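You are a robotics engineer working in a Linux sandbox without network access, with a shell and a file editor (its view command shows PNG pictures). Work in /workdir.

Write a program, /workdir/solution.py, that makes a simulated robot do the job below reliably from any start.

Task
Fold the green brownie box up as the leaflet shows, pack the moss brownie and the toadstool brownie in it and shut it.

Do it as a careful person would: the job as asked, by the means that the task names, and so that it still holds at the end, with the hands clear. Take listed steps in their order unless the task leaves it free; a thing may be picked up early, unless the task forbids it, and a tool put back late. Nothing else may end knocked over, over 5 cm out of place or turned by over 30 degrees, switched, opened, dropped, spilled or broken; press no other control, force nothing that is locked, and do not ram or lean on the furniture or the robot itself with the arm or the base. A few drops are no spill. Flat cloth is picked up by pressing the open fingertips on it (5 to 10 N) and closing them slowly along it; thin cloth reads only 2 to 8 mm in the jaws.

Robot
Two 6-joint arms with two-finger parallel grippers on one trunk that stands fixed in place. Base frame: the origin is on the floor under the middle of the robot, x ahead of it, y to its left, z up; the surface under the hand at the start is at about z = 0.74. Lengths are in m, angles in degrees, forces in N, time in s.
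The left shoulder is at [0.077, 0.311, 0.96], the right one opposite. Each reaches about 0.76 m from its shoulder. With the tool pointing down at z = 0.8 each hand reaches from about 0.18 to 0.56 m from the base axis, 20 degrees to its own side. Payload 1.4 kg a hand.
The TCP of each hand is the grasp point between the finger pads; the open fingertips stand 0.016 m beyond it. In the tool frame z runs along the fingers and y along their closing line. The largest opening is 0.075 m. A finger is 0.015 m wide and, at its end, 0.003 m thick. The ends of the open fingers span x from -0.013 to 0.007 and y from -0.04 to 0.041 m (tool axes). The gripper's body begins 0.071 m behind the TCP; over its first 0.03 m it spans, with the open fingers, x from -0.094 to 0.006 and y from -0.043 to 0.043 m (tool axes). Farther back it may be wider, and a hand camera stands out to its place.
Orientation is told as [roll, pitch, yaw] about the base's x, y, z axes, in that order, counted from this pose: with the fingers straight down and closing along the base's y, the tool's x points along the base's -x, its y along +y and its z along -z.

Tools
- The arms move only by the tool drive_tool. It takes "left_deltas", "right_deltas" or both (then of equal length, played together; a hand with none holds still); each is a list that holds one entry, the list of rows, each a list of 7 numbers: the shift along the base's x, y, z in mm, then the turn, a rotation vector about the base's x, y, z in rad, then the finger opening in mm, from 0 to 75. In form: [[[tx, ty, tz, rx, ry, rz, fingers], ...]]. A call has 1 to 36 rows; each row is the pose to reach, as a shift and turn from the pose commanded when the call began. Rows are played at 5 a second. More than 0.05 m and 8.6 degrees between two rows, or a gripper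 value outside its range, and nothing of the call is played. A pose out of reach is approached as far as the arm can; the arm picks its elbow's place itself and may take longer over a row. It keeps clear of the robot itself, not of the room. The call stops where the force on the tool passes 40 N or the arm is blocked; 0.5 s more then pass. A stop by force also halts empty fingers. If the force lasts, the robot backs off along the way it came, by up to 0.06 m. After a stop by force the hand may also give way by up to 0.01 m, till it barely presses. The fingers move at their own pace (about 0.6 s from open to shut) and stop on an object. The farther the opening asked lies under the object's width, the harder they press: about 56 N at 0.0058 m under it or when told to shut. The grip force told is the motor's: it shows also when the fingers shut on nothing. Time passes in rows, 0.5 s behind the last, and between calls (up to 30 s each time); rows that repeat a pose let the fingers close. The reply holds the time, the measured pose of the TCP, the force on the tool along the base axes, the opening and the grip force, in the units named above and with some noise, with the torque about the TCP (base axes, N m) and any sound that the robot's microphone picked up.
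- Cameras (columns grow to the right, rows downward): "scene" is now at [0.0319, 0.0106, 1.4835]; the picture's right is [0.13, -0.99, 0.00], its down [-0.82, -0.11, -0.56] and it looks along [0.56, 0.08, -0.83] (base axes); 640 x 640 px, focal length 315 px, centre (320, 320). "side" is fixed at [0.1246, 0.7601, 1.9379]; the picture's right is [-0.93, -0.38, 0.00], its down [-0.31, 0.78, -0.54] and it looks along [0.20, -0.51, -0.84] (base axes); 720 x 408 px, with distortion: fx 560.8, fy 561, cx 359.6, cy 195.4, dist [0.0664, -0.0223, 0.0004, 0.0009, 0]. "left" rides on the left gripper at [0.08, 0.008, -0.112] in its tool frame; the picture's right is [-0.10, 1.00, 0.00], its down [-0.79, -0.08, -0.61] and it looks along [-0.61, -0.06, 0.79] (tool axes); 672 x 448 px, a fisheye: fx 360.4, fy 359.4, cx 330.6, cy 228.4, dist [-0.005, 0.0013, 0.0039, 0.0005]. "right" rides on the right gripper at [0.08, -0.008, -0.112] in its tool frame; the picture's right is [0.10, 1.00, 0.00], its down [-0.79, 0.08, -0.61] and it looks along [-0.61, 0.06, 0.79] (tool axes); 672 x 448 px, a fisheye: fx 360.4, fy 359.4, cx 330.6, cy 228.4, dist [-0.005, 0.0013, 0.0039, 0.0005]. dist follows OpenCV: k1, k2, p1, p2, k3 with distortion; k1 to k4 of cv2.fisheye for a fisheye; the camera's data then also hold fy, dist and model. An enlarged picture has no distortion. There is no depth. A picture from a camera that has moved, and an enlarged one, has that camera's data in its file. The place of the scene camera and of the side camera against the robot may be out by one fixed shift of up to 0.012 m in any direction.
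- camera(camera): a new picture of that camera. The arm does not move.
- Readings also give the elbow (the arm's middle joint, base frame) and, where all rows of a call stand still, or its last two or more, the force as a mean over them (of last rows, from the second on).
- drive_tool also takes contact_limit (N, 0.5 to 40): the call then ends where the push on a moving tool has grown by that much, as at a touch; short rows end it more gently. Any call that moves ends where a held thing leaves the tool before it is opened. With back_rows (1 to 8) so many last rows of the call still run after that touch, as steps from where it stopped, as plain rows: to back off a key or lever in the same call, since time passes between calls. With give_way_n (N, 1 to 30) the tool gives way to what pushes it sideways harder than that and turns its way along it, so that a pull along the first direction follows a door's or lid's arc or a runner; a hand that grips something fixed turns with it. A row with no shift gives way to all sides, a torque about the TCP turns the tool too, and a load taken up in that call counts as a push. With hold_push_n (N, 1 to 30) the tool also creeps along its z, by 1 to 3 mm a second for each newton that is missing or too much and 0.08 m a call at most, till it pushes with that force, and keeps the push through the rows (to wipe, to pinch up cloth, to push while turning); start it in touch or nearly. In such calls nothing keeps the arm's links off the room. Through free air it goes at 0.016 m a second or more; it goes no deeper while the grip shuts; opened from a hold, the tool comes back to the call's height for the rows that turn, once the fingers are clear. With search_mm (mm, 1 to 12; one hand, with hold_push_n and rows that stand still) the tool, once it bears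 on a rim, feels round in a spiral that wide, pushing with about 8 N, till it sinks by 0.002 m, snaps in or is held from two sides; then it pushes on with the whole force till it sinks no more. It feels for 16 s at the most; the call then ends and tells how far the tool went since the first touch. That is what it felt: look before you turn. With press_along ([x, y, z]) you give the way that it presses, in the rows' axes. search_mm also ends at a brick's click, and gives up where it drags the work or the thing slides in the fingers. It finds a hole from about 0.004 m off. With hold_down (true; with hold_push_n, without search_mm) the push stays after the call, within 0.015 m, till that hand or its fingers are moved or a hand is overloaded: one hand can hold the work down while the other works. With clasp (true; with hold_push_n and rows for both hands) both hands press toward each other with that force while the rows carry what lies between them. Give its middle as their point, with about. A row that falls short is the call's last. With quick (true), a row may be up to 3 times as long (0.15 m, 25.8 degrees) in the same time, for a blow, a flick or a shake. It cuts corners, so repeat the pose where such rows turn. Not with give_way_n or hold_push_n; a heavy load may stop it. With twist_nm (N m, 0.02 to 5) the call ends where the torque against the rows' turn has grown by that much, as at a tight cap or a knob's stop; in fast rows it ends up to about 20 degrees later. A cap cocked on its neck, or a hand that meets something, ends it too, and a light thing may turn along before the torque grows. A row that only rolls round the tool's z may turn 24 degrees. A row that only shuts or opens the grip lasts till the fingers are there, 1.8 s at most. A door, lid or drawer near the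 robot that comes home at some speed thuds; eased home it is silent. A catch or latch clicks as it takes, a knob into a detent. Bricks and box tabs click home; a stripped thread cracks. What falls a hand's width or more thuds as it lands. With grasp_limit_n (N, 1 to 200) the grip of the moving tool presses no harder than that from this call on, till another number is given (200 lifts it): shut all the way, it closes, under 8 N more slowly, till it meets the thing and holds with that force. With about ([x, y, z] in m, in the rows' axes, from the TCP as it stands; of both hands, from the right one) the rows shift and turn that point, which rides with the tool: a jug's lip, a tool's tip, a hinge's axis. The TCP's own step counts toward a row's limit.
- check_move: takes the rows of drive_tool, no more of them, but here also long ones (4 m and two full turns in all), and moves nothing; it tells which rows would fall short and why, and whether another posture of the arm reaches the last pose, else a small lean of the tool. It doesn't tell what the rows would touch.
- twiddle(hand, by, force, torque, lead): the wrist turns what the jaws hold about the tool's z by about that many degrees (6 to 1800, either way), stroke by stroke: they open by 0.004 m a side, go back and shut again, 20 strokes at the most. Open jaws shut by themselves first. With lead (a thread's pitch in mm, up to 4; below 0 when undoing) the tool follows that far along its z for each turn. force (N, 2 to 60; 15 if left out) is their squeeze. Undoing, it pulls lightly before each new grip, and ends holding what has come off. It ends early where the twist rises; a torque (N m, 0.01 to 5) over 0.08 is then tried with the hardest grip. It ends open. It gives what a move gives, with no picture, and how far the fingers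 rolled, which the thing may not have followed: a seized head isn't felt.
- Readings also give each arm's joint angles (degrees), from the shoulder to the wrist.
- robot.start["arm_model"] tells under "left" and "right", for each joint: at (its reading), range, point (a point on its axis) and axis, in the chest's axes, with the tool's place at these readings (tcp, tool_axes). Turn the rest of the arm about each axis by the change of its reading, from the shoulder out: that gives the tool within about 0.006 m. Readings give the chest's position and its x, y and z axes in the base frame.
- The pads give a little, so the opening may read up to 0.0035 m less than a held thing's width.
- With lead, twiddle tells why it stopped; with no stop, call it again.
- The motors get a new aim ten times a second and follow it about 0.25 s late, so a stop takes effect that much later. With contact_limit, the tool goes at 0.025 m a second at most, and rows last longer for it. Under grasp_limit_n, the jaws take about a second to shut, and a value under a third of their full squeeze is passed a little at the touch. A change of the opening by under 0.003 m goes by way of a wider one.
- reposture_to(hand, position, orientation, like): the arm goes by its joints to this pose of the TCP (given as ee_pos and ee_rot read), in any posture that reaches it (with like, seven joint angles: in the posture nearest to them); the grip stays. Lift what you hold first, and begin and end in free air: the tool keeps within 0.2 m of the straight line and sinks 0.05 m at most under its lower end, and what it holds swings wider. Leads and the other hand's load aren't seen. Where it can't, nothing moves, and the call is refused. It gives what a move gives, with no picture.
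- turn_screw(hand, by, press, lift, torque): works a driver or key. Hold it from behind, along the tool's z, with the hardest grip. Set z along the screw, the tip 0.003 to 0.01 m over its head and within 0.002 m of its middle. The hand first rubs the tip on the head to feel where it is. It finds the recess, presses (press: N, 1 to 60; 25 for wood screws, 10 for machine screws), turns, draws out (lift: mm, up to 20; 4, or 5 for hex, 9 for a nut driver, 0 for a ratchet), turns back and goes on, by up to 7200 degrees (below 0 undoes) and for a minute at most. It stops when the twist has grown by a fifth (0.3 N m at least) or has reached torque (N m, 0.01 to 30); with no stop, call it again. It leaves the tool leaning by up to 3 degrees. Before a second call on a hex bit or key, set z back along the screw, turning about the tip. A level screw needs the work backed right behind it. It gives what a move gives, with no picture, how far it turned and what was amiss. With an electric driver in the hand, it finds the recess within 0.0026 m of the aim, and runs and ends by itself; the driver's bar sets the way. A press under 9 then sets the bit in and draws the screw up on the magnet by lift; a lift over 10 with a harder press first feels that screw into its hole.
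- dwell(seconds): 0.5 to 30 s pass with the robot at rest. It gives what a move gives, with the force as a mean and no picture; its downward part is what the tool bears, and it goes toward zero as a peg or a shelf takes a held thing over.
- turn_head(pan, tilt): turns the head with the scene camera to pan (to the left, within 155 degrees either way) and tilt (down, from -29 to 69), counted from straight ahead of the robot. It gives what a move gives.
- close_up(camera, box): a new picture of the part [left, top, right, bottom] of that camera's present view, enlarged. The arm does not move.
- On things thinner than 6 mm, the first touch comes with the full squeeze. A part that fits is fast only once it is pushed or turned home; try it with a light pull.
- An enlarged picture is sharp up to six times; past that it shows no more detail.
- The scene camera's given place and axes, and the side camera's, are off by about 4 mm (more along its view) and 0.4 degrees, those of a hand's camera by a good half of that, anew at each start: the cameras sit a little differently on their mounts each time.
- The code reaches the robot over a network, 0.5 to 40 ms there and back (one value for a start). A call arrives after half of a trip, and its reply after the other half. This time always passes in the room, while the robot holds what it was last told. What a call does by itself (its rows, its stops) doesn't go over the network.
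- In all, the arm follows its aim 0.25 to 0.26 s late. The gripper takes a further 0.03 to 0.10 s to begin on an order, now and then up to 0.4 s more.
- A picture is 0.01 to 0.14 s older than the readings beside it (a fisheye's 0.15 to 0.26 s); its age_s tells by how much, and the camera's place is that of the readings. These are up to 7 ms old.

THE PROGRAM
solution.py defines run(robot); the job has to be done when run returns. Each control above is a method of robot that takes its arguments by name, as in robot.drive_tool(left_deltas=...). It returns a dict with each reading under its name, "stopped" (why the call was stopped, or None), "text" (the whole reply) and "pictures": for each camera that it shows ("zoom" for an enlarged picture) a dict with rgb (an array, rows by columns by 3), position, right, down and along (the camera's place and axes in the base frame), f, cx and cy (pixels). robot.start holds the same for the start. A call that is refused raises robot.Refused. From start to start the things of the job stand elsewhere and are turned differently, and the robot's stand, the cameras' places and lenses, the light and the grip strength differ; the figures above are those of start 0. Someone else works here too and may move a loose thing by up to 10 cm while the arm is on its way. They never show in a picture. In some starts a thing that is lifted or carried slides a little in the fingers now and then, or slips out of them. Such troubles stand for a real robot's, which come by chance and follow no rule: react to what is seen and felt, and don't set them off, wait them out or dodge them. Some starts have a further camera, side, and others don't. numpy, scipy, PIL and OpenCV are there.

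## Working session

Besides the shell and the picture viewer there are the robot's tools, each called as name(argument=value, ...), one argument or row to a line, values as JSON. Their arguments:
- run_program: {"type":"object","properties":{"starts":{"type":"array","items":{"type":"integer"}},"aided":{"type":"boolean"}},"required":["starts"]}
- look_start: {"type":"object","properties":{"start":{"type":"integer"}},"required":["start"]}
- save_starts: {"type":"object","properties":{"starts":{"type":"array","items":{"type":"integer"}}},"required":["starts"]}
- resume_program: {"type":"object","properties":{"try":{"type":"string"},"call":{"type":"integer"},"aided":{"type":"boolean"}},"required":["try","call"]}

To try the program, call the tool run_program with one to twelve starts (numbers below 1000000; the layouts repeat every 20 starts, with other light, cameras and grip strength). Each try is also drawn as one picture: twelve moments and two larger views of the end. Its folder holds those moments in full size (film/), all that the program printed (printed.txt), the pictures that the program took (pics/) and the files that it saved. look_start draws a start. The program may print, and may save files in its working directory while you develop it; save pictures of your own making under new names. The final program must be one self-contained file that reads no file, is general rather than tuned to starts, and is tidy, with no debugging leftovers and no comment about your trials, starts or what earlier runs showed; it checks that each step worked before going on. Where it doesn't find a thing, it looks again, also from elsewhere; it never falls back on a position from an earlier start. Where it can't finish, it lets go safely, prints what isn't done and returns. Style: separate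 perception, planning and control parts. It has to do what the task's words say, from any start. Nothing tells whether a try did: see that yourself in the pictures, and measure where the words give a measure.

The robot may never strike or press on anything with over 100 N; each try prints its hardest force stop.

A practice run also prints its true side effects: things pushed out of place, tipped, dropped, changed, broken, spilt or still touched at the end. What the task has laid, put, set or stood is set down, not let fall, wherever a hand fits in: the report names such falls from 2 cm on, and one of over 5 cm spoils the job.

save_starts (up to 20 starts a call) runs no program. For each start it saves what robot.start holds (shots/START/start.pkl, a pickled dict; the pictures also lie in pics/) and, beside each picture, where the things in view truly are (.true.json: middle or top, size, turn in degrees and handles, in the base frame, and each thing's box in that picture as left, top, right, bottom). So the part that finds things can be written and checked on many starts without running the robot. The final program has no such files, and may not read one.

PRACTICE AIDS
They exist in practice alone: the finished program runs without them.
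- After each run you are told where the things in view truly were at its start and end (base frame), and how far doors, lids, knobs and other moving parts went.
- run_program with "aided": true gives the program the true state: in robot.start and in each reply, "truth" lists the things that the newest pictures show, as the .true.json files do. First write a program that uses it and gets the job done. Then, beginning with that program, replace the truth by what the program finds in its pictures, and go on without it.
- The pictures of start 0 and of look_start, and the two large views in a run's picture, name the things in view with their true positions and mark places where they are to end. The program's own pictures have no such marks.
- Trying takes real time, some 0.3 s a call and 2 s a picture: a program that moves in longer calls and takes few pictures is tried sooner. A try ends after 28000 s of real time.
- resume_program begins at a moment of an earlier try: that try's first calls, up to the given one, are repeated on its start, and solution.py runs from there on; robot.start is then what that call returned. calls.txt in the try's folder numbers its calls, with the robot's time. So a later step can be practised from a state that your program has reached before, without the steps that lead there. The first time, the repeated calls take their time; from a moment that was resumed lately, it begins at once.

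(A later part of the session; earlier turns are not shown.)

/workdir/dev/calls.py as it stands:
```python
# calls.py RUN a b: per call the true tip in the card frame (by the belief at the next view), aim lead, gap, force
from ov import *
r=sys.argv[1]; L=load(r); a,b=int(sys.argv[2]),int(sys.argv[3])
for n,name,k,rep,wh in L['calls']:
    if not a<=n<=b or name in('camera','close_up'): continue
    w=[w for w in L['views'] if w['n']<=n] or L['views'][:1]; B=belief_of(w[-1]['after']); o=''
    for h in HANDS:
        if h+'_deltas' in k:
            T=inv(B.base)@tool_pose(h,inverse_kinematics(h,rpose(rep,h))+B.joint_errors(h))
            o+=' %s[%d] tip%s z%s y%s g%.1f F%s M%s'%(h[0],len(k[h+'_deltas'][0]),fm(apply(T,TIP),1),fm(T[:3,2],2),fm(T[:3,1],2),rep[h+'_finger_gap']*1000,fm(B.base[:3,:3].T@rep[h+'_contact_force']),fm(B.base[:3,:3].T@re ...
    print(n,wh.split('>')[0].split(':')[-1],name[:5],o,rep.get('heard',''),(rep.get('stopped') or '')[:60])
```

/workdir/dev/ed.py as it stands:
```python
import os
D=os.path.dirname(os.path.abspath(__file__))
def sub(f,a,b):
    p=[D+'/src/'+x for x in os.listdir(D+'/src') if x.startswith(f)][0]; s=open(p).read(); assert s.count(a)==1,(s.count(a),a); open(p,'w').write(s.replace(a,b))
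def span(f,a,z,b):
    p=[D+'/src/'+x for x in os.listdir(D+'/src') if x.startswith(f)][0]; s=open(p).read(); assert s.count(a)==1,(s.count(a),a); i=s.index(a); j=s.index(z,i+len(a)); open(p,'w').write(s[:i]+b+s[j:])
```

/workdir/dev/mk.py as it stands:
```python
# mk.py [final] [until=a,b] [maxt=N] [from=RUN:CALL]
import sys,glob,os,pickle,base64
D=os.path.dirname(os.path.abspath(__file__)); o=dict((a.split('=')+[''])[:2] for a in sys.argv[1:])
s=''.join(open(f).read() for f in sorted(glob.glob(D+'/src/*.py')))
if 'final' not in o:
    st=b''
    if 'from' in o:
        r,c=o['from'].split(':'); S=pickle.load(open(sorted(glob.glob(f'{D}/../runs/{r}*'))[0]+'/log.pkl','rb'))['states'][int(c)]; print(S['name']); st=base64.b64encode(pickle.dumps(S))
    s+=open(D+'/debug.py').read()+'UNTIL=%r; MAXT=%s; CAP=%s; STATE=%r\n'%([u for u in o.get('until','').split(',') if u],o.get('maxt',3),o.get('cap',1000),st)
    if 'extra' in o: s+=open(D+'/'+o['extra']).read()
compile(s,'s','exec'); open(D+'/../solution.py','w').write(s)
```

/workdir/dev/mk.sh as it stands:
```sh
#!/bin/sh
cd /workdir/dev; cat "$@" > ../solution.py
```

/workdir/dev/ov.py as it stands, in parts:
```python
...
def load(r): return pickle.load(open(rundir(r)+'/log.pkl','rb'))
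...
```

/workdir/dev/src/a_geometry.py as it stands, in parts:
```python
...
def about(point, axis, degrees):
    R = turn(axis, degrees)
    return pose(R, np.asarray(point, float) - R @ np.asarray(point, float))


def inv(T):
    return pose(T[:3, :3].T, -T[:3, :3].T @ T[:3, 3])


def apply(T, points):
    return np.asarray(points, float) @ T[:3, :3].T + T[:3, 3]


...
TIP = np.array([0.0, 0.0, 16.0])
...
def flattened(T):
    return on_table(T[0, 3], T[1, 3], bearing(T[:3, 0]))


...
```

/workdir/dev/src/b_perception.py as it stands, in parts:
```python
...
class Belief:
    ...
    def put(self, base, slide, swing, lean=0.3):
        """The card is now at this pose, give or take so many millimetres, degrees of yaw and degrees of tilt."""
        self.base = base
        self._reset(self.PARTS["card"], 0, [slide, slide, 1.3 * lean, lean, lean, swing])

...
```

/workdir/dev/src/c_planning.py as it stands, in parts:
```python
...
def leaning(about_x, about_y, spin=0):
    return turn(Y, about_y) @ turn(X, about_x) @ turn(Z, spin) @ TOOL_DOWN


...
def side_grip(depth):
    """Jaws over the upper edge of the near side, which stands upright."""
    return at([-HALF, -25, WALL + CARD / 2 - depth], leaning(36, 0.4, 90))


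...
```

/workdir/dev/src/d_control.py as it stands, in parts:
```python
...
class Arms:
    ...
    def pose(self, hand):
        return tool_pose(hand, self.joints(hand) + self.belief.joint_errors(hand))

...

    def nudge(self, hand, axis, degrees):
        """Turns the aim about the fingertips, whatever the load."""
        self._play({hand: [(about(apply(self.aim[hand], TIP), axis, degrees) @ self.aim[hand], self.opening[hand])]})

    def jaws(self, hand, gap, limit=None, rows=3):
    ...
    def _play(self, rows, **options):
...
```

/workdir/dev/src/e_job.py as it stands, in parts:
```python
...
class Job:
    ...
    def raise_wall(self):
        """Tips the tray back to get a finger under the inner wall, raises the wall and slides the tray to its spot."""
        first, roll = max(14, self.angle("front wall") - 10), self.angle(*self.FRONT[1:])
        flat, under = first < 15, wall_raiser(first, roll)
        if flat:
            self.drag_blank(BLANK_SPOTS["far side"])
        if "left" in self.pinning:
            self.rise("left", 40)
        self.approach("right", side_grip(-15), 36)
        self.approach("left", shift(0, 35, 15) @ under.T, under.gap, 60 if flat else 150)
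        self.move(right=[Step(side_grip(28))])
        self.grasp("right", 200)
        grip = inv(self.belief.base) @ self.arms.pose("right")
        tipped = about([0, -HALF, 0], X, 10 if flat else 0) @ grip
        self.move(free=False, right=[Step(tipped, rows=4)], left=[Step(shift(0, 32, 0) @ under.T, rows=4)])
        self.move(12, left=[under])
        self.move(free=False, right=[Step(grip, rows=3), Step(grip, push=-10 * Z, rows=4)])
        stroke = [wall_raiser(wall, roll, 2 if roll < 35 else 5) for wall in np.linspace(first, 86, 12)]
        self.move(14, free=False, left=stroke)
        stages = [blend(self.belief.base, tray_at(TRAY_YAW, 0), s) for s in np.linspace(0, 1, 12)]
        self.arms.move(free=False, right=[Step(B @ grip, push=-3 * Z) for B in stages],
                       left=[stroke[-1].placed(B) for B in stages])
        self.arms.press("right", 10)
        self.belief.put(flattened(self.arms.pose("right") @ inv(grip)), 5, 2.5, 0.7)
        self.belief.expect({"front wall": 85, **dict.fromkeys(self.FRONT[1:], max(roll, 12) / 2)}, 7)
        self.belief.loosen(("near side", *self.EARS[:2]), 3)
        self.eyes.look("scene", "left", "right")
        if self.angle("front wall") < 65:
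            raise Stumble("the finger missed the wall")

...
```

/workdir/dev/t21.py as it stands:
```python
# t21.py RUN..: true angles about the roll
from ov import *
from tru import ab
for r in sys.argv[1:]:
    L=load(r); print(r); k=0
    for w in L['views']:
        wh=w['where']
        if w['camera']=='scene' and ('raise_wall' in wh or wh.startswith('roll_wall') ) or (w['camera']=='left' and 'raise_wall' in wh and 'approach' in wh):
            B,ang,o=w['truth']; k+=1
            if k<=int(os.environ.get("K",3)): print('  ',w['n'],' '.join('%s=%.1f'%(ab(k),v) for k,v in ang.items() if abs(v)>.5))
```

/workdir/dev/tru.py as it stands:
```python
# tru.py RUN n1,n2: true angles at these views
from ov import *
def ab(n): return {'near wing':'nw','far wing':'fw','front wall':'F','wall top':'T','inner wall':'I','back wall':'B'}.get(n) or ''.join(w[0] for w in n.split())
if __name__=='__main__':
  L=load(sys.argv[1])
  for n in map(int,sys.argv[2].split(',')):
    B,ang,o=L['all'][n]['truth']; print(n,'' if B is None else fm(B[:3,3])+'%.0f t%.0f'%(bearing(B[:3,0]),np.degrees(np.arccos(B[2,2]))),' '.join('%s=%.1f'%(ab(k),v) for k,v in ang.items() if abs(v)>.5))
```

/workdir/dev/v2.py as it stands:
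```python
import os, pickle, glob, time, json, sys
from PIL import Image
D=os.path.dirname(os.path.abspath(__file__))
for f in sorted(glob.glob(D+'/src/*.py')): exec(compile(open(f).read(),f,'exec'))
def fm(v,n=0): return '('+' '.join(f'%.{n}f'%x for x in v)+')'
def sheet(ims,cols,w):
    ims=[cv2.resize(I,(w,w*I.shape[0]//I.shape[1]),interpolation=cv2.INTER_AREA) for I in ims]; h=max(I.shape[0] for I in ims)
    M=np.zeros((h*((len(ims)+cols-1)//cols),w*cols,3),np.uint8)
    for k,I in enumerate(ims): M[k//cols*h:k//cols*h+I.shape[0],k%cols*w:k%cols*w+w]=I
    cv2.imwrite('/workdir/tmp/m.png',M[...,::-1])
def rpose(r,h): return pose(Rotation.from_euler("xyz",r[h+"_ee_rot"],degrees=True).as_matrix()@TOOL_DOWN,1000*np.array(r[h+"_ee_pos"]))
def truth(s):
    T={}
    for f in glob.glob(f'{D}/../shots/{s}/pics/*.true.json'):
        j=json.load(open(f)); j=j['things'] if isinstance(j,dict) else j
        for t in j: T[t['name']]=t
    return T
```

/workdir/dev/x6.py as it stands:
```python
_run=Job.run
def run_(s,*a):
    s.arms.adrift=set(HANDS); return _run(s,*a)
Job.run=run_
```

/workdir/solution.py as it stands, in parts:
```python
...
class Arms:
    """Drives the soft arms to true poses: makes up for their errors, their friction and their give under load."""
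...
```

```bash
cd /workdir/dev && cat > /tmp/e2.py <<'E'
import sys; sys.path.insert(0,'/workdir/dev')
from ed import *
sub('e','''        self.belief.put(flattened(self.arms.pose("right") @ inv(grip)), 5, 2.5, 0.7)
''','''        self.belief.put(flattened(self.arms.pose("right") @ inv(grip)), 5, 2.5, 0.7)
        for _ in range(5):  # a side that leans in stops the inner wall; one that leans out lifts its ear against it
            if abs(inward := 0.5 + np.degrees(self.arms.pose("right")[2, 1])) < 0.5:
                break
            self.arms.nudge("right", self.belief.base[:3, 1], -inward, rows=2)
''')
sub('d','''    def nudge(self, hand, axis, degrees):
        """Turns the aim about the fingertips, whatever the load."""
        self._play({hand: [(about(apply(self.aim[hand], TIP), axis, degrees) @ self.aim[hand], self.opening[hand])]})
''','''    def nudge(self, hand, axis, degrees, rows=1):
        """Turns the aim about the fingertips, whatever the load."""
        turned = about(apply(self.aim[hand], TIP), axis, degrees) @ self.aim[hand]
        self._play({hand: [(turned, self.opening[hand])] * rows})
''')
sub('c','leaning(36, 0.4, 90))','leaning(36, -0.3, 90))')
E
python3 /tmp/e2.py && python3 - <<'E'
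from v2 import *
T=side_grip(28); print(T[:3,1], (about([0,0,0],Y,2)@T)[:3,1], (about([0,0,0],Y,2)@T)[:3,2])
E
python3 mk.py from=056_start140:257 until=wing maxt=0 extra=x6.py
```

```text
[-9.99986292e-01  8.98189294e-17 -5.23596383e-03] [-9.99559860e-01  8.98189294e-17  2.96662441e-02] [-0.0240005   0.58778525 -0.80866091]
roll the front wall over
```

resume_program(
  try="056_start140",
  call=257,
  aided=true,
)

```text
start 140: the program ran to its end; ended at 523 s after 53 calls; force stops 0; side effects: none; picture: runs/059_start140/film.png
truly, at the start (base frame, m): green brownie box middle [0.409, -0.101, 0.741], turned 162.0 degrees; moss brownie middle [0.554, 0.136, 0.758], turned -113.0 degrees; green brownie box inside top [0.409, -0.103, 0.743], turned 162.0 degrees; toadstool brownie middle [0.664, 0.089, 0.758], turned -113.0 degrees; green brownie box back wall middle [0.377, -0.199, 0.741], turned to -0.0 degrees (shut 90.0, open 0.0); cottage door middle [0.408, 0.422, 0.775], turned -90.0 degrees; green brownie box right back ear middle [0.281, -0.161, 0.741], turned to 0.0 degrees (shut 90.0, open 0.0); green brownie box lid middle [0.346, -0.292, 0.741], turned to -0.0 degrees (shut 90.0, open 0.0); forked fir half middle [0.458, 0.412, 0.788], turned -90.0 degrees; green brownie box right lid wing middle [0.259, -0.267, 0.741], turned to 0.0 degrees (shut 90.0, open 0.0); wafer ridge roll middle [0.298, 0.37, 0.76], turned 0.0 degrees; green brownie box right side middle [0.312, -0.068, 0.741], turned to -0.0 degrees (shut 90.0, open 0.0); green brownie box left back ear middle [0.476, -0.226, 0.741], turned to 0.0 degrees (shut 90.0, open 0.0); marble wafer board middle [0.298, 0.37, 0.748], turned -90.0 degrees; green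 brownie box left lid wing middle [0.43, -0.324, 0.741], turned to 0.0 degrees (shut 90.0, open 0.0); pointed fir half middle [0.508, 0.412, 0.792], turned -90.0 degrees
truly, at the end (base frame, m): green brownie box middle [0.376, -0.109, 0.742], turned 174.0 degrees; moss brownie middle [0.554, 0.136, 0.758], turned -113.0 degrees; green brownie box inside top [0.376, -0.111, 0.743], turned 174.0 degrees; toadstool brownie middle [0.664, 0.089, 0.758], turned -113.0 degrees; green brownie box inner wall middle [0.385, -0.027, 0.81], turned to 72.7 degrees (shut 90.0, open 0.0); green brownie box wall top middle [0.388, 0.001, 0.795], turned to 32.6 degrees (shut 90.0, open 0.0); green brownie box right front ear middle [0.342, -0.036, 0.773], turned to 89.0 degrees (shut 90.0, open 0.0); green brownie box front wall middle [0.386, -0.019, 0.766], turned to 51.8 degrees (shut 90.0, open 0.0); green brownie box left front ear middle [0.425, -0.046, 0.773], turned to 89.0 degrees (shut 90.0, open 0.0); green brownie box right side middle [0.305, -0.101, 0.773], turned to 90.5 degrees (shut 90.0, open 0.0); green brownie box left side middle [0.447, -0.117, 0.773], turned to 90.4 degrees (shut 90.0, open 0.0); green brownie box right back ear middle [0.327, -0.172, 0.773], turned to 90.6 degrees (shut 90.0, open 0.0); green brownie box left back ear middle [0.41, -0.183, 0.773], turned to 86.4 degrees (shut 90.0, open 0.0); green brownie box back wall middle [0.365, -0.212, 0.742], turned to -0.0 degrees (shut 90.0, open 0.0); green brownie box lid flap middle [0.343, -0.402, 0.742], turned to 0.2 degrees (shut 90.0, open 0.0); green brownie box right lid wing middle [0.264, -0.303, 0.742], turned to 0.6 degrees (shut 90.0, open 0.0)
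truly, parts that move: green brownie box back wall turns from 90 (shut) to 0 (open) degrees: -0 at the start, -1.4 to 0.5 on the way, -0 at the end; green brownie box right back ear turns from 90 (shut) to 0 (open) degrees: 0 at the start, 0 to 90.8 on the way, 90.6 at the end; green brownie box lid turns from 90 (shut) to 0 (open) degrees: -0 at the start, -0.1 to -0 on the way, -0 at the end; green brownie box right lid wing turns from 90 (shut) to 0 (open) degrees: 0 at the start, 0 to 0.6 on the way, 0.6 at the end; green brownie box right side turns from 90 (shut) to 0 (open) degrees: -0 at the start, -0 to 92 on the way, 90.5 at the end; green brownie box left back ear turns from 90 (shut) to 0 (open) degrees: 0 at the start, 0 to 86.6 on the way, 86.4 at the end; green brownie box left lid wing turns from 90 (shut) to 0 (open) degrees: 0 at the start, 0 to 0.6 on the way, 0.6 at the end; green brownie box lid flap turns from 90 (shut) to 0 (open) degrees: 0.1 at the start, 0.1 to 0.2 on the way, 0.2 at the end
Trying to click its tabs home: the tabs didn't click
halted
```

```bash
cd /workdir/dev && K=30 python3 t21.py 059_start140 | cut -c1-150; python3 calls.py 059_start140 272 296 | cut -c1-250; python3 - <<'E'
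from ov import *
from tru import ab
L=load('059_start140')
for n in sorted(L['all']):
    B,ang,o=L['all'][n]['truth']; print(n,L['all'][n]['camera'],' '.join('%s=%.1f'%(ab(k),v) for k,v in ang.items() if abs(v)>.5))
E
sed -n 140,200p src/a_geometry.py
```

```text
059_start140
   265 T=32.6 I=71.9 F=51.8 ns=91.4 nbe=90.8 ffe=88.9 nfe=89.3 fbe=86.6 fs=90.2
   277 T=32.5 I=72.0 ns=89.3 F=90.4 nbe=90.8 ffe=90.0 nfe=90.0 fs=90.2 fbe=86.6
   284 I=108.6 F=88.7 T=49.3 nfe=89.5 ns=89.1 nbe=90.8 ffe=89.5 fs=90.2 fbe=86.6
272 1480 drive  l[13] tip(28.7 42.0 56.5) z(0.33 -0.49 -0.80) y(0.23 0.87 -0.43) g48.2 F(-7 7 1) M(0.13 -0.11 0.09) r[13] tip(-59.3 -24.8 38.2) z(0.03 0.59 -0.81) y(-0.99 0.10 0.04) g2.0 F(-8 -4 11) M(0.22 -0.20 -0.03)  
273 1480 drive  r[5] tip(-60.2 -25.5 38.0) z(0.02 0.58 -0.81) y(-0.99 0.10 0.04) g2.0 F(0 -0 12) M(0.17 -0.06 -0.14)  
274 1480 drive  r[2] tip(-60.9 -25.0 38.0) z(0.05 0.59 -0.81) y(-0.99 0.10 0.01) g2.0 F(3 -0 12) M(-0.39 0.23 -0.05)  
275 1480 drive  r[2] tip(-61.9 -24.8 37.8) z(0.07 0.58 -0.81) y(-0.99 0.10 -0.01) g2.0 F(2 0 13) M(-0.38 0.23 0.02)  
276 1480 dwell   
280 1482 drive  l[5] tip(2.3 53.7 29.1) z(0.38 -0.27 -0.88) y(0.12 0.96 -0.24) g42.2 F(-4 7 3) M(-0.03 -0.09 -0.06)  
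281 1487 drive  l[5] tip(2.5 58.5 23.1) z(0.39 -0.11 -0.91) y(0.05 0.99 -0.10) g27.7 F(-6 9 2) M(-0.06 -0.04 -0.09)  
282 1493 dwell   
285 1494 drive  l[5] tip(-5.1 64.3 32.8) z(0.33 -0.01 -0.94) y(-0.01 1.00 -0.01) g23.8 F(-5 6 -0) M(-0.08 -0.09 0.03)  
286 1495 drive  r[4] tip(-73.7 -23.9 39.2) z(0.01 0.59 -0.80) y(-1.00 -0.01 -0.02) g2.0 F(0 0 3) M(-0.22 -0.08 0.03)  
287 1496 drive  r[2] tip(-73.7 -23.8 39.2) z(0.01 0.59 -0.80) y(-1.00 -0.01 -0.02) g24.1 F(-0 0 1) M(0.04 0.00 0.05)  
288 1497 drive  r[4] tip(-72.4 -72.6 101.5) z(0.01 0.59 -0.81) y(-1.00 0.01 -0.01) g24.1 F(-1 3 -4) M(-0.09 -0.12 -0.09)  
289 1539 drive  r[18] tip(-86.3 -344.3 176.6) z(-0.01 0.00 -1.00) y(-0.11 0.99 0.01) g74.6 F(-6 3 -3) M(0.09 -0.14 0.07)  
290 1543 dwell   
293 1544 drive  l[8] tip(-6.8 60.1 17.2) z(0.32 -0.03 -0.95) y(-0.00 1.00 -0.03) g44.2 F(1 -1 5) M(0.02 0.04 0.02)  
294 1546 drive  l[4] tip(-12.0 69.2 12.1) z(0.31 0.00 -0.95) y(-0.00 1.00 0.00) g29.7 F(-1 1 3) M(-0.10 0.02 0.02)  
295 1547 drive  l[3] tip(-12.7 70.6 11.6) z(0.31 0.01 -0.95) y(-0.00 1.00 0.01) g8.3 F(0 -2 3) M(0.03 0.04 0.00)  
296 1548 drive  l[5] tip(-12.3 69.7 11.9) z(0.30 0.00 -0.95) y(-0.00 1.00 0.00) g8.3 F(-6 5 1) M(0.13 0.10 0.08)  
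261 right ns=91.4 nbe=90.8 nfe=89.3 fbe=86.6 I=71.9 fs=90.2 F=51.8 ffe=88.9 T=32.6
265 left T=32.6 I=71.9 F=51.8 ns=91.4 nbe=90.8 ffe=88.9 nfe=89.3 fbe=86.6 fs=90.2
277 scene T=32.5 I=72.0 ns=89.3 F=90.4 nbe=90.8 ffe=90.0 nfe=90.0 fs=90.2 fbe=86.6
278 left T=32.5 I=72.0 ns=89.3 F=90.4 nbe=90.8 ffe=90.0 nfe=90.0 fs=90.2 fbe=86.6
279 right T=32.5 I=72.0 ns=89.3 F=90.4 nbe=90.8 ffe=90.0 nfe=90.0 fs=90.2 fbe=86.6
283 left I=111.8 F=89.1 T=50.0 nfe=89.5 ns=89.1 ffe=89.6 nbe=90.8 fs=90.2 fbe=86.6
284 scene I=108.6 F=88.7 T=49.3 nfe=89.5 ns=89.1 nbe=90.8 ffe=89.5 fs=90.2 fbe=86.6
291 left I=110.4 F=88.9 T=48.3 nfe=89.6 ffe=89.6 ns=90.3 fs=90.2 nbe=90.8 fbe=86.6 nw=0.6
292 scene I=110.4 F=88.9 T=48.3 nfe=89.6 ffe=89.6 ns=90.3 fs=90.2 nbe=90.8 fbe=86.6 nw=0.6
    return (pose(R, W - R @ WRIST_IN_TOOL), np.array([SHOULDER[hand], S, E, J, W, W]),
            np.array([Z, side, side, side, normal, -along]))


def tool_pose(hand, q):
    return arm_chain(hand, q)[0]


def joint_margin(hand, T):
    """Degrees that the joints have to spare at this pose; below zero where it is out of reach."""
    q = inverse_kinematics(hand, T)
    return min(q[1] + 88, 118 - q[1], q[2] - 34, 175 - q[2], 88 - abs(q[3]), 88 - abs(q[4]), 118 - abs(q[5]))


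def joint_torques(hand, q, force, point):
    _, pivots, axes = arm_chain(hand, q)
    return np.cross(axes, point - pivots) @ force / 1000


def leaned_within_reach(hand, T):
    """T, leaned about the fingertips as far as the wrist and the elbow need."""
    for _ in range(30):
        q = inverse_kinematics(hand, T)
        if q[3] < 83 and q[2] > 38:
            break
        T = about(apply(T, TIP), [*unit(q[0] - 90), 0], 2) @ T
    return T


def arm_solids(hand, T, gap):
    """Convex pieces of an arm whose TCP is at T; the nine of the fingers and the gripper's body come first."""
    pieces = [np.vstack([block((6, back), (s * gap / 2, s * (gap / 2 + thick)), (z,))
                         for z, back, thick in FINGER[k:k + 2]]) for k in range(4) for s in (1, -1)]
    pieces += [block((-94, -44, 6), (-48, 0, 48), (-101, -71)), rod((-44, 0, -101), (-44, 0, -200), 38),
               block((-14, 112), (-22, 22), (-140, -105))]
    joints = arm_chain(hand, inverse_kinematics(hand, T))[1]
    return [apply(T, piece) for piece in pieces] + [rod(joints[k], joints[k + 1], 45) for k in (1, 2, 3)]


# ============================================ model of the card and brownies ==========================================

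TABLE, CARD, BOARD = 740.0, 3.0, 8.0
BROWNIE = np.array([50.0, 85.0, 20.0])
HALF, WALL = 71.5, 63.2


def mirrored(half):
    return half + [(-x, y) for x, y in reversed(half)]


def cut_pattern():
    """Panel name -> (parent, direction from its crease outward, the crease's offset, outline), lying flat."""
    front, back = (0, 1), (0, -1)
    panels = {"base": (None, None, None, mirrored([(HALF, -HALF), (HALF, HALF)])),
              "front wall": ("base", front, HALF, mirrored([(73, HALF), (73, 134.7)])),
              "wall top": ("front wall", front, 134.7, mirrored([(69, 134.7), (69, 141.3)])),
              "inner wall": ("wall top", front, 141.3,
                             mirrored([(69, 141.3), (66, 202), (56, 202), (54, 205), (24, 205), (22, 202)])),
              "back wall": ("base", back, HALF, mirrored([(HALF, -134.7), (HALF, -HALF)])),
              "lid": ("back wall", back, 134.7, mirrored([(67.5, -266.5), (67.5, -134.7)])),
              "flap": ("lid", back, 266.5, mirrored([(50, -320), (62, -266.5)]))}
```

```bash
cd /workdir/dev
python3 mk.py final && awk 'length>120{print FILENAME":"FNR": "length": "$0}' src/*.py; python3 -m pyflakes ../solution.py 2>&1 | head
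```

```text
src/a_geometry.py:105: 127: FINGER_END = np.array([(-20.6, 0.2, -4), (-2.9, 0.2, 16), (5, 1.2, 16), (5, 3.3, 16), (5.8, 6.4, -4)])  # as its camera sees it
src/b_perception.py:97: 121:         shapes[yaw] = [(eye + (p - eye) * (eye[2] - TABLE) / (eye[2] - p[:, 2:]))[:, :2] - base[:2, 3] for p in outlines]
src/d_control.py:54: 122:         return np.array(self.reading[hand + "_moment"]) - np.cross(self.read(hand)[:3, :3] @ TIP, self.force(hand)) / 1000
src/d_control.py:88: 121:             position, orientation, joints = (self.reading[hand + key] for key in ("_ee_pos", "_ee_rot", "_joint angles"))
python3.13: No module named pyflakes
```

```bash
cd /workdir/dev && cat src/b_perception.py
```

```text
# ===================================================== perception =====================================================

def sample(image, pixels):
    grid = np.float32(np.clip(pixels, -9, 9999)).reshape(len(pixels), -1, 2)
    return cv2.remap(image, grid, None, cv2.INTER_LINEAR).reshape(pixels.shape[:-1] + image.shape[2:])


class View:
    """A picture with its camera's model, its hues, and the part of it that the robot doesn't hide."""

    def __init__(self, camera, picture, tools, gaps, tint=None):
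        self.camera, self.picture, self.tool = camera, picture, tools.get(camera)
        self.frame = pose(np.column_stack([picture[k] for k in ("right", "down", "along")]),
                          1000 * np.asarray(picture["position"]))
        rgb = cv2.GaussianBlur(picture["rgb"].astype(np.float32), (0, 0), 0.8) + 3
        hues = np.log(rgb[..., 1:2] / rgb[..., ::2])  # green over red, green over blue
        self.tint = self._tint(hues) if tint is None else tint
        self.hues = hues - self.tint
        self.green = np.clip(self.hues[..., 0] / 0.2, 0, 1)
        self.clear = np.zeros(self.green.shape, np.uint8)
        self.clear[3:-3, 3:-3] = 1
        self.rays = self._rays()
        for hand in HANDS:
            solids = arm_solids(hand, tools[hand], gaps[hand])
            self._hide(*((solids[:9], 3) if hand == camera else (solids, 12)))
        self._hide_platform()

    def pixels(self, points):
        """Where points given in the camera's frame show."""
        p, depth = self.picture, points[..., 2:]
        if p.get("model") == "fisheye":
            radius = np.linalg.norm(points[..., :2], axis=-1, keepdims=True) + 1e-9
            angle = np.arctan2(radius, depth)
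            depth = radius / (angle * np.polyval([*p["dist"][::-1], 1], np.minimum(angle, 1.4) ** 2))
        return points[..., :2] / np.maximum(depth, 1e-3) * [p["f"], p.get("fy", p["f"])] + [p["cx"], p["cy"]]

    def _rays(self):
        p = self.picture
        across = np.float32((np.dstack(np.indices(self.clear.shape)[::-1]) - [p["cx"], p["cy"]]) / p["f"])
        angle = np.linalg.norm(across, axis=2) * (p.get("model") == "fisheye") + 1e-6
        return np.dstack([across, angle / np.tan(angle)])

    def _tint(self, hues):
        """The colour cast, read off the robot's own grey parts."""
        across = np.linspace(-1, 1, 25)
        if self.tool is None:
            points = block(100 + 35 * across, 150 * across, PLATFORM_LEVELS[1:])
        else:
            points = apply(self.tool, block(-15 + 15 * across, 35 * across, (-71,)))
        return np.median(sample(hues, self.pixels(apply(inv(self.frame), points))), axis=0)

    def _hide(self, solids, margin):
        for solid in solids:
            points = apply(inv(self.frame), solid)
            points = points[points[:, 2] > 15]
            if len(points) > 2:
                grown = self.pixels(points[:, None] + margin * block((-1, 1), (-1, 1), (0,))).reshape(-1, 2)
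                cv2.fillConvexPoly(self.clear, cv2.convexHull(np.int32(np.clip(grown, -5000, 5000))), 0)

    def _hide_platform(self):
        rays, eye = self.rays @ self.frame[:3, :3].T, self.frame[:3, 3]
        for z in PLATFORM_LEVELS:
            distance = (z - eye[2]) / (rays[..., 2] + 1e-9)
            self.clear[(distance > 0) & (eye[0] + distance * rays[..., 0] < PLATFORM_EDGE + 10)] = 0


def best_match(view, frame, likeness, centre, reach, step, shapes):
    """Slides shapes over a level plane, by up to `reach` from the centre, to where the picture is most like them.

    frame is the camera's pose, likeness runs from 0 to 1 over the picture, and shapes maps a yaw to polygons round
    the origin. Gives the share of the best shape that is borne out, and its pose."""
    size = int(max(np.abs(p).max() for polygons in shapes.values() for p in polygons) / step) + 6
    offsets = step * np.arange(-int(reach / step) - size, int(reach / step) + size + 1)
    grid = centre + np.dstack([*np.meshgrid(offsets, offsets), np.zeros((len(offsets),) * 2)])
    evidence = sample(np.float32((2 * likeness - 1) * view.clear), view.pixels(apply(inv(frame), grid)))
    best = (-np.inf, None)
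    for yaw, polygons in shapes.items():
        fine = np.zeros((8 * size + 4,) * 2, np.uint8)
        for polygon in polygons:
            cv2.fillPoly(fine, [np.int32(64 * (polygon / step + size) + 24)], 1, shift=4)
        inside, grown = (cv2.resize(np.float32(m), None, fx=0.25, fy=0.25, interpolation=cv2.INTER_AREA)
                         for m in (fine, cv2.distanceTransform(1 - fine, cv2.DIST_L2, 5) < 14))
        scores = cv2.matchTemplate(evidence, 2 * inside - grown, cv2.TM_CCORR) / grown.sum()
        _, score, _, (column, row) = cv2.minMaxLoc(scores)
        if score > best[0]:
            best = (score, pose(turn(Z, yaw), grid[row + size, column + size]))
    return best


def match_card(view, frame, base, angles, reach, yaws):
    """Searches the table round the base's pose for the card's silhouette."""
    eye, shapes = frame[:3, 3], {}
    for yaw in bearing(base[:3, 0]) + np.asarray(yaws):
        outlines = panel_outlines(on_table(*base[:2, 3], yaw), angles)
        shapes[yaw] = [(eye + (p - eye) * (eye[2] - TABLE) / (eye[2] - p[:, 2:]))[:, :2] - base[:2, 3] for p in outlines]
    likeness = view.green * (view.hues[..., 1] < 0.55)
    return best_match(view, frame, likeness, flattened(base)[:3, 3], reach, 5, shapes)


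def match_brownie(view, frame, name, top, reach, step, yaws):
    """Searches round the point `top` for a brownie's icing; the pose's x runs along its short side."""
    over_red, over_blue = np.moveaxis(view.hues, 2, 0)
    if name == "moss brownie":
        likeness = np.clip((over_blue - 0.28) / 0.2, 0, 1) * np.clip(1 - np.abs(over_red - 0.13) / 0.2, 0, 0.5) * 2
    else:
        dots = int(view.picture["f"] * 9 / np.linalg.norm(frame[:3, 3] - top)) | 1
        likeness = cv2.morphologyEx(np.clip((-over_red - 0.35) / 0.25, 0, 1) * (over_blue < 0.3), cv2.MORPH_CLOSE,
                                    cv2.getStructuringElement(cv2.MORPH_ELLIPSE, (dots, dots)))
    corners = np.array([(-1, -1), (1, -1), (1, 1), (-1, 1)]) * BROWNIE[:2] / 2
    shapes = {yaw: [corners @ turn(Z, yaw)[:2, :2].T] for yaw in yaws}
    return best_match(view, frame, likeness, np.asarray(top, float), reach, step, shapes)


def match_fingertip(view, corners, way):
    """By how many pixels a finger's outline shows off these corners (in the tool's frame), and how clearly."""
    corners = view.pixels(apply(inv(view.frame) @ view.tool, corners))
    pixels = np.vstack([np.linspace(a, b, 9)[1:-1] for a, b in zip(corners, corners[1:])])
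    along = np.repeat(np.diff(corners, axis=0), 7, axis=0)
    normals = along[:, ::-1] * [way, -way] / np.linalg.norm(along, axis=1, keepdims=True)
    light = np.sqrt(cv2.GaussianBlur(np.float32(view.picture["rgb"][..., 1]), (0, 0), 1))
    offsets = block(np.arange(-20, 20.1, 0.5), np.arange(-20, 20.1, 0.5), (0,))[:, :2]
    slopes = sample(np.dstack(np.gradient(light)[::-1]), pixels + offsets[:, None])
    scores = np.sqrt(np.maximum(0, (slopes * normals).sum(2))).mean(1)
    return offsets[scores.argmax()], scores.max()


def card_solids():
    """Per panel its bounding planes and which of them are green rather than a cut rim; points along all edges."""
    planes, green = np.zeros((len(PANELS), 10, 4)), np.ones((len(PANELS), 10), bool)
    planes[..., 3], edges = -1, []
    for k, (name, (_, _, _, outline)) in enumerate(PANELS.items()):
        sides = ConvexHull(outline).equations
        creases = [(*way, offset) for n, (parent, way, offset, _) in PANELS.items() if parent and name in (n, parent)]
        planes[k, :2 + len(sides)] = [(0, 0, 1, -CARD), (0, 0, -1, 0), *np.insert(sides, 2, 0, axis=1)]
        green[k, 2:2 + len(sides)] = [any(np.allclose(side * [s, s, -s], c) for c in creases for s in (1, -1))
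                                      for side in sides]
        for a, b in zip(np.array(outline), np.roll(outline, -1, 0)):
            length = np.linalg.norm(b - a)
            count = int(length / 4.5)
            edges += [(k, *(a + (b - a) * (i + 0.5) / count), z, *(b - a) / length, 0)
                      for i in range(count) for z in (0, CARD)]
    edges = np.array(edges)
    return planes, green, edges[:, 0].astype(int), edges[:, 1:4], edges[:, 4:]


PLANES, GREEN_PLANES, EDGE_PANEL, EDGE_POINTS, EDGE_TANGENTS = card_solids()


def cast(frames, rays):
    """For rays from the origin: how far along each the card is met, and whether it is green there."""
    normals = PLANES[..., :3] @ frames[:, :3, :3].transpose(0, 2, 1)
    heights = PLANES[..., 3] - (normals @ frames[:, :3, 3:])[..., 0]
    rates = np.float32(normals) @ np.float32(rays.T)
    rates[rates == 0] = 1e-9
    crossings = -np.float32(heights)[..., None] / rates
    entries = np.where(rates < 0, crossings, np.float32(-np.inf))
    depth = entries.max(1)
    depth[(depth < 0) | (depth > np.where(rates > 0, crossings, np.float32(np.inf)).min(1))] = np.inf
    panel, ray = depth.argmin(0), np.arange(len(rays))
    depth = depth[panel, ray]
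    return depth, GREEN_PLANES[panel, entries[panel, :, ray].argmax(1)] & np.isfinite(depth)


def green_borders(view, frames):
    """Points of the card's edges where the picture should pass from green to something else.

    frames are the panels' poses in the camera's frame. Gives panel numbers, points, pixels and outward normals."""
    R = frames[EDGE_PANEL, :3, :3]
    points = (R @ EDGE_POINTS[..., None])[..., 0] + frames[EDGE_PANEL, :3, 3]
    tangents = (R @ EDGE_TANGENTS[..., None])[..., 0]
    pixels = view.pixels(points)
    along = view.pixels(points + tangents) - pixels
    stretch, distance = np.linalg.norm(along, axis=1), np.linalg.norm(points, axis=1)
    keep = (points[:, 2] > 10) & (sample(view.clear, pixels) > 0) & (stretch * distance > 0.15 * view.picture["f"])
    panel, points, pixels, distance = EDGE_PANEL[keep], points[keep], pixels[keep], distance[keep]
    aside = np.cross(tangents[keep], points)
    aside *= (1.3 * distance / view.picture["f"] / np.linalg.norm(aside, axis=1))[:, None]
    depth, green = (np.split(a, 3) for a in cast(frames, np.vstack([points, points + aside, points - aside])))
    normals = (along[keep] / stretch[keep, None])[:, ::-1] * [1, -1]
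    normals *= np.where((((view.pixels(points + aside) - pixels) * normals).sum(1) > 0) == green[2], 1, -1)[:, None]
    keep = (green[1] != green[2]) & (depth[0] > 1 - 2 / distance)
    return panel[keep], points[keep], pixels[keep], normals[keep]


class CardFit:
    """Fits the card to the green borders of one picture, from a first guess of the unknowns x.

    place(x) gives the panels' poses in the camera's frame; the unknowns are scaled to be standard normal."""
    SHARE = 6.0     # so many neighbouring edge points count as one measurement
    CLUTTER = 0.15  # strength of a border that is as likely chance as not
    CLASH = 0.35    # score lost for a point inside or outside the card that has the wrong colour
    INSET = 0.7     # pixels by which the border shows inside the card

    def __init__(self, view, place, guess):
        self.view, self.place, self.x = view, place, np.array(guess, float)
        self.slope = np.float32(np.dstack(np.gradient(view.green)[::-1]) * view.clear[..., None])
        self.covariance, self.found, self.score = np.eye(len(guess)), np.zeros(0, bool), -np.inf
        for scatter, tries, widths in ((1.0, 50, (10, 5, 2.5)), (0.35, 20, (5, 2.5, 1.5)), (0, 1, (2.5, 1.5))):
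            self._improve(scatter, tries, widths)
        self.merit = (self.score if len(self.found) else 0) - self.CLASH * self._clashes()

    def _improve(self, scatter, tries, widths):
        frames = self.place(self.x)
        panel, points, pixels, normals = green_borders(self.view, frames)
        if len(panel) < 10:
            self.found, self.score = np.zeros(0, bool), -np.inf
            return
        J = np.zeros((len(panel), len(self.x)))
        for k, nudge in enumerate(0.01 * np.eye(len(self.x))):
            change = (self.place(self.x + nudge) @ np.linalg.inv(frames))[panel]
            moved = (change[:, :3, :3] @ points[..., None])[..., 0] + change[:, :3, 3]
            J[:, k] = ((self.view.pixels(moved) - pixels) * normals).sum(1) / 0.01
        reach = int(min(110, 12 + 2.5 * scatter * np.percentile(np.linalg.norm(J, axis=1), 90)))
        offsets = np.arange(-reach, reach + 1) - self.INSET
        slope = sample(self.slope, pixels[:, None] + offsets[:, None] * normals[:, None])
        drop = np.maximum(0, -(slope * normals[:, None]).sum(2))
        drop *= (drop / (np.linalg.norm(slope, axis=2) + 1e-6)) ** 6
        steps = np.random.default_rng(0).normal(size=(tries, len(self.x)))
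        steps *= scatter * np.sqrt(np.linspace(0, 1.5, tries))[:, None]
        rows = np.arange(len(J))
        for width in widths:
            mass = gaussian_filter1d(drop, width, mode="constant") * width * np.sqrt(2 * np.pi)
            pull = width ** 2 * np.gradient(np.log(mass + 1e-4), axis=1)
            for _ in range(5):
                moved = steps @ J.T
                index = np.clip(np.rint(moved), -reach, reach).astype(int)
                support = np.minimum(mass[rows, index + reach], 1) * (np.abs(moved) < reach)
                weights = support / (support + self.CLUTTER) / (self.SHARE * width ** 2)
                normal = (J.T * weights[:, None]) @ J + np.eye(len(self.x))
                target = (weights * (index + pull[rows, index + reach])) @ J - self.x
                steps = np.linalg.solve(normal, target[..., None])[..., 0]
        scores = np.log((support + self.CLUTTER) / (3 * self.CLUTTER)).sum(1) / self.SHARE
        scores -= ((self.x + steps) ** 2).sum(1) / 2
        best = scores.argmax()
        self.x, self.covariance = self.x + steps[best], np.linalg.inv(normal[best])
        self.found, self.score = support[best] > 0.3, scores[best]

    def _clashes(self):
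        """At how many points of a coarse grid the picture and the fitted card differ in being green."""
        grid = (slice(None, None, len(self.view.clear) // 50),) * 2
        clear = self.view.clear[grid] > 0
        return np.abs(self.view.green[grid][clear] - cast(self.place(self.x), self.view.rays[grid][clear])[1]).sum()

    def convincing(self):
        return self.found.sum() >= 25 and self.found.mean() > 0.55 and self.score > 0

    def contrary(self):
        return len(self.found) >= 80 and self.found.mean() < 0.42


class Belief:
    """The card's place and crease angles and the errors of the arms and cameras, in one Kalman filter."""
    PARTS = {"left": np.arange(12), "right": np.arange(12, 24), "scene": np.arange(24, 30), "slack": np.arange(30, 36),
             "card": np.arange(36, 42), "creases": np.arange(42, 42 + len(CREASES))}
    ARM = [0.8, 1.2, 1.5, 2.2, 1.5, 2.2, 1.8, 1.8, 3.2, 0.25, 0.25, 0.25]  # six joints, then the camera's mount
    DRIFT = np.array([0.05, 0.07, 0.12, 0.12, 0.06, 0.06])          # of the joints' errors, from picture to picture
    SLACK = np.array([0.6, 0.6, 0.6, 0.15, 0.15, 0.15])             # what else moves a camera in a single picture

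    def __init__(self):
        spreads = [*self.ARM, *self.ARM, 7, 7, 8, 0.4, 0.4, 0.4, *np.zeros(12), *np.full(len(CREASES), 0.3)]
        self.x, self.P, self.base = np.zeros(len(spreads)), np.diag(np.square(spreads)), None

    @property
    def angles(self):
        return dict(zip(CREASES, self.x[self.PARTS["creases"]]))

    def joint_errors(self, hand):
        return self.x[self.PARTS[hand][:6]]

    def put(self, base, slide, swing, lean=0.3):
        """The card is now at this pose, give or take so many millimetres, degrees of yaw and degrees of tilt."""
        self.base = base
        self._reset(self.PARTS["card"], 0, [slide, slide, 1.3 * lean, lean, lean, swing])

    def stir(self, slide, swing, lean=0.3):
        """The card lies on the table and may have slid."""
        self.base, card = flattened(self.base), self.PARTS["card"]
        self._reset(card[2:5], 0, [1.3 * lean, lean, lean])
        self.P[card, card] += np.square([slide, slide, 0, 0, 0, swing])

    def expect(self, angles, spread):
        self._reset(self.PARTS["creases"][[CREASES.index(name) for name in angles]], list(angles.values()), spread)

    def loosen(self, names, spread):
        index = self.PARTS["creases"][[CREASES.index(name) for name in names]]
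        self.P[index, index] += spread ** 2

    def rivals(self, guesses):
        """A copy of this belief, and one more for each guess at the crease angles that differs from it."""
        twins = [copy.deepcopy(self)]
        for guess in guesses:
            if all(any(abs(angle - twin.angles[name]) > 14 for name, angle in guess.items()) for twin in twins):
                twins.append(copy.deepcopy(self))
                twins[-1].expect(guess, 9)
        return twins

    def adopt(self, rival):
        self.x, self.P, self.base = rival.x, rival.P, rival.base

    def _reset(self, index, mean, spread):
        self.P[index, :] = self.P[:, index] = 0
        self.P[index, index], self.x[index] = np.square(spread), mean

    def camera(self, view, x=None):
        """Where the view's camera truly is."""
        x = self.x if x is None else x
        errors, slack = x[self.PARTS[view.camera]], x[self.PARTS["slack"]]
        if view.tool is None:
            return twist(errors + slack * [1, 1, 1, 0, 0, 0], view.frame[:3, 3]) @ view.frame
        tool = tool_pose(view.camera, inverse_kinematics(view.camera, view.tool) + errors[:6])
        return twist(slack, tool[:3, 3]) @ tool @ inv(view.tool) @ view.frame @ twist(errors[6:])

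    def sight_fingertips(self, view, gap):
        """Learns how a hand's camera sits on its mount from where the open fingertips show; tells if they did."""
        def shown(errors):
            camera = inv(view.tool) @ view.frame @ twist(errors)
            return view.pixels(apply(inv(camera), [corners[2] for corners in fingers])).ravel()

        fingers = [(FINGER_END + gap / 2 * Y) * [1, way, 1] for way in (-1, 1)]
        offsets, scores = zip(*(match_fingertip(view, corners, way) for corners, way in zip(fingers, (-1, 1))))
        if min(scores) < 0.6 or abs(offsets[0][1] - offsets[1][1]) > 5:
            return False
        mount, H = self.PARTS[view.camera][6:], np.zeros((4, len(self.x)))
        H[:, mount] = np.transpose([shown(0.01 * e) - shown(0 * e) for e in np.eye(6)]) / 0.01
        gain = self.P @ H.T @ np.linalg.inv(H @ self.P @ H.T + 0.6 ** 2 * np.eye(4))
        self._correct(gain @ (np.ravel(offsets) - H @ self.x), gain @ H @ self.P)
        return True

    def _correct(self, change, certainty):
        self.x += change
        self.P -= certainty
        if self.base is not None:
            self.base = self.base @ twist(self.x[self.PARTS["card"]])
        self.x[self.PARTS["card"]] = self.x[self.PARTS["slack"]] = 0

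    def absorb(self, view, loaded):
        """Learns from a picture if the card can be fitted to it; gives the fit."""
        card, creases = self.PARTS["card"], self.PARTS["creases"]
        self._reset(self.PARTS["slack"], 0, self.SLACK * (4 if loaded else 1))
        if view.tool is not None:
            joints = self.PARTS[view.camera][:6]
            self.P[joints, joints] += self.DRIFT ** 2

        def seen(x):
            return inv(self.camera(view, x)) @ self.base @ twist(x[card])

        def place(u):
            change = L @ u
            angles = dict(zip(CREASES, self.x[creases] + change[6:]))
            return np.array(list(panel_poses(expected @ twist(change[:6]), angles).values()))

        expected, A = seen(self.x), np.zeros((6 + len(creases), len(self.x)))
        A[6:, creases] = np.eye(len(creases))
        for k in (*self.PARTS[view.camera], *self.PARTS["slack"], *card):
            D = inv(expected) @ seen(self.x + 0.01 * np.eye(len(self.x))[k])
            A[:6, k] = np.r_[D[:3, 3], np.degrees(rotvec(D[:3, :3]))] / 0.01
        L = np.linalg.cholesky(A @ self.P @ A.T + 1e-4 * np.eye(len(A)))
        scatter = np.random.default_rng(1).normal(size=(2, len(A)))
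        fit = max((CardFit(view, place, jump) for jump in (np.zeros(len(A)), *scatter, *-scatter)),
                  key=lambda candidate: (candidate.convincing(), candidate.merit))
        if fit.convincing():
            gain = np.linalg.solve(L, A @ self.P).T
            self._correct(gain @ fit.x, gain @ (np.eye(len(A)) - fit.covariance) @ gain.T)
        return fit


class Eyes:
    """Takes pictures and keeps the belief up to date with them."""
    HEAD = dict(pan=-3, tilt=62)
    TABLE_MIDDLE = on_table(430, -50, 0)

    def __init__(self, arms, belief):
        self.arms, self.belief, self.overview = arms, belief, None
        self.sighted = set()  # hands whose cameras have seen their own fingertips
        self.doubts = []      # the angles that creases would have if the step in hand had gone wrong

    def _view(self, camera, picture, tint=None):
        return View(camera, picture, {h: self.arms.read(h) for h in HANDS}, {h: self.arms.gap(h) for h in HANDS}, tint)

    def view(self, camera):
        view = self._view(camera, self.arms.call("camera", camera=camera)["pictures"][camera])
        if camera in set(HANDS) - self.sighted and self.arms.gap(camera) > 70:
            if self.belief.sight_fingertips(view, self.arms.gap(camera)):
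                self.sighted.add(camera)
        return view

    def face(self, pan=0):
        """Turns the head, so far from its usual place, and takes the whole scene."""
        self.arms.call("turn_head", pan=self.HEAD["pan"] + pan, tilt=self.HEAD["tilt"])
        self.arms.wait(0.5)
        self.overview = self.view("scene")
        return self.overview

    def close_up(self, points, margin=22):
        pixels = self.overview.pixels(apply(inv(self.overview.frame), points))
        size = np.array(self.overview.green.shape[::-1])
        half = min(max(60, np.ptp(pixels, axis=0).max() / 2 + margin), size.min() / 2)
        middle = np.clip((pixels.min(0) + pixels.max(0)) / 2, half, size - half)
        box = [int(edge) for edge in (*middle - half, *middle + half)]
        reply = self.arms.call("close_up", camera="scene", box=box)
        return self._view("scene", reply["pictures"]["zoom"], self.overview.tint)

    def _card_view(self, camera, belief):
        if camera == "scene":
            return self.close_up(np.vstack(panel_outlines(belief.base, belief.angles)))
        return self.view(camera)

    def _likeliest(self, rivals, views):
        """The rival that explains the views best once it has learned from them, and its fits; the first is favoured."""
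        trials = [(twin, [twin.absorb(view, view.tool is not None and self.arms.loaded(view.camera)) for view in views])
                  for twin in copy.deepcopy(rivals)]
        scores = [sum(fit.merit for fit in fits) for _, fits in trials]
        return trials[np.argmax(np.add(scores, 2 * np.eye(len(scores))[0]))]

    def _settle(self, rivals, views):
        winner, fits = self._likeliest(rivals, views)
        if not any(fit.convincing() for fit in fits) or any(fit.contrary() for fit in fits):
            return False
        self.belief.adopt(winner)
        return True

    def _search(self, rivals, overview, near, reach, swing, views=()):
        shares, yaws = [], range(-swing, swing + 1, 4)
        for rival in rivals:
            share, base = match_card(overview, rival.camera(overview), near, rival.angles, reach, yaws)
            rival.put(base, 10, 4)
            shares.append(share)
        return max(shares) > 0.2 and self._settle(rivals, [self._card_view("scene", rivals[np.argmax(shares)]), *views])

    def look(self, *cameras, guesses=()):
        """Measures the card with these cameras, and searches for it if it isn't where it should be.

        guesses are other angles that its creases may have."""
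        self.arms.wait(0.5)  # a picture is older than the readings beside it
        views = [self._card_view(camera, self.belief) for camera in cameras]
        rivals = self.belief.rivals([*guesses, *self.doubts])
        if self._settle(rivals, views):
            return
        if "scene" not in cameras and self._settle(rivals, [self._card_view("scene", self.belief), *views]):
            return
        level, views = self.belief.base[2, 2] > 0.99, [view for view in views if view.tool is not None]
        if not (level and self._search(rivals, self.view("scene"), self.belief.base, 140, 40, views)):
            raise Stumble("the card doesn't look as it should")

    def find_card(self):
        """Searches the whole table, with the hands out of the way."""
        for pan in (0, -25, 25):
            if self._search(self.belief.rivals(self.doubts), self.face(pan), self.TABLE_MIDDLE, 350, 180):
                return self.face() if pan else None
        raise Stumble("the card isn't to be seen")

    def find_brownie(self, name):
        """Searches the whole table; gives the pose of the middle of the brownie's underside."""
        top = self.TABLE_MIDDLE[:3, 3] + [0, 120, BOARD + BROWNIE[2]]
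        for pan in (0, 30, -25):
            view = self.face(pan)
            share, found = match_brownie(view, self.belief.camera(view), name, top, 400, 4, range(0, 180, 10))
            found = self.measure_brownie(self.close_up(found[None, :3, 3]), name, found) if share > 0.25 else None
            if found is not None:
                break
        if pan:
            self.face()
        if found is None:
            raise Stumble(f"the {name} isn't to be seen")
        return found

    def measure_brownie(self, view, name, near, reach=40):
        """The brownie's pose from a close picture, or None; it lies on the board, in the tray or on the table."""
        frame, yaw = self.belief.camera(view), bearing(near[:3, 0])
        share, found = match_brownie(view, frame, name, [*near[:2, 3], TABLE + BOARD + BROWNIE[2]], reach, 2,
                                     yaw + np.arange(-30, 31, 5))
        around = apply(found, block((-37, 37), range(-30, 31, 5), (-BROWNIE[2],)))
        pixels = view.pixels(apply(inv(frame), around))
        over_red, over_blue = sample(view.hues, pixels)[sample(view.clear, pixels) > 0].T
        if share < 0.3 or not len(over_red):
            return None
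        grey = np.mean((np.abs(over_red) < 0.08) & (np.abs(over_blue) < 0.12))
        ground = TABLE + (CARD if in_tray(self.belief.base, found) else BOARD if grey > 0.3 else 0)
        _, found = match_brownie(view, frame, name, [*found[:2, 3], ground + BROWNIE[2]], 14, 1,
                                 bearing(found[:3, 0]) + np.arange(-4, 4.1))
        return shift(0, 0, -BROWNIE[2]) @ found
```

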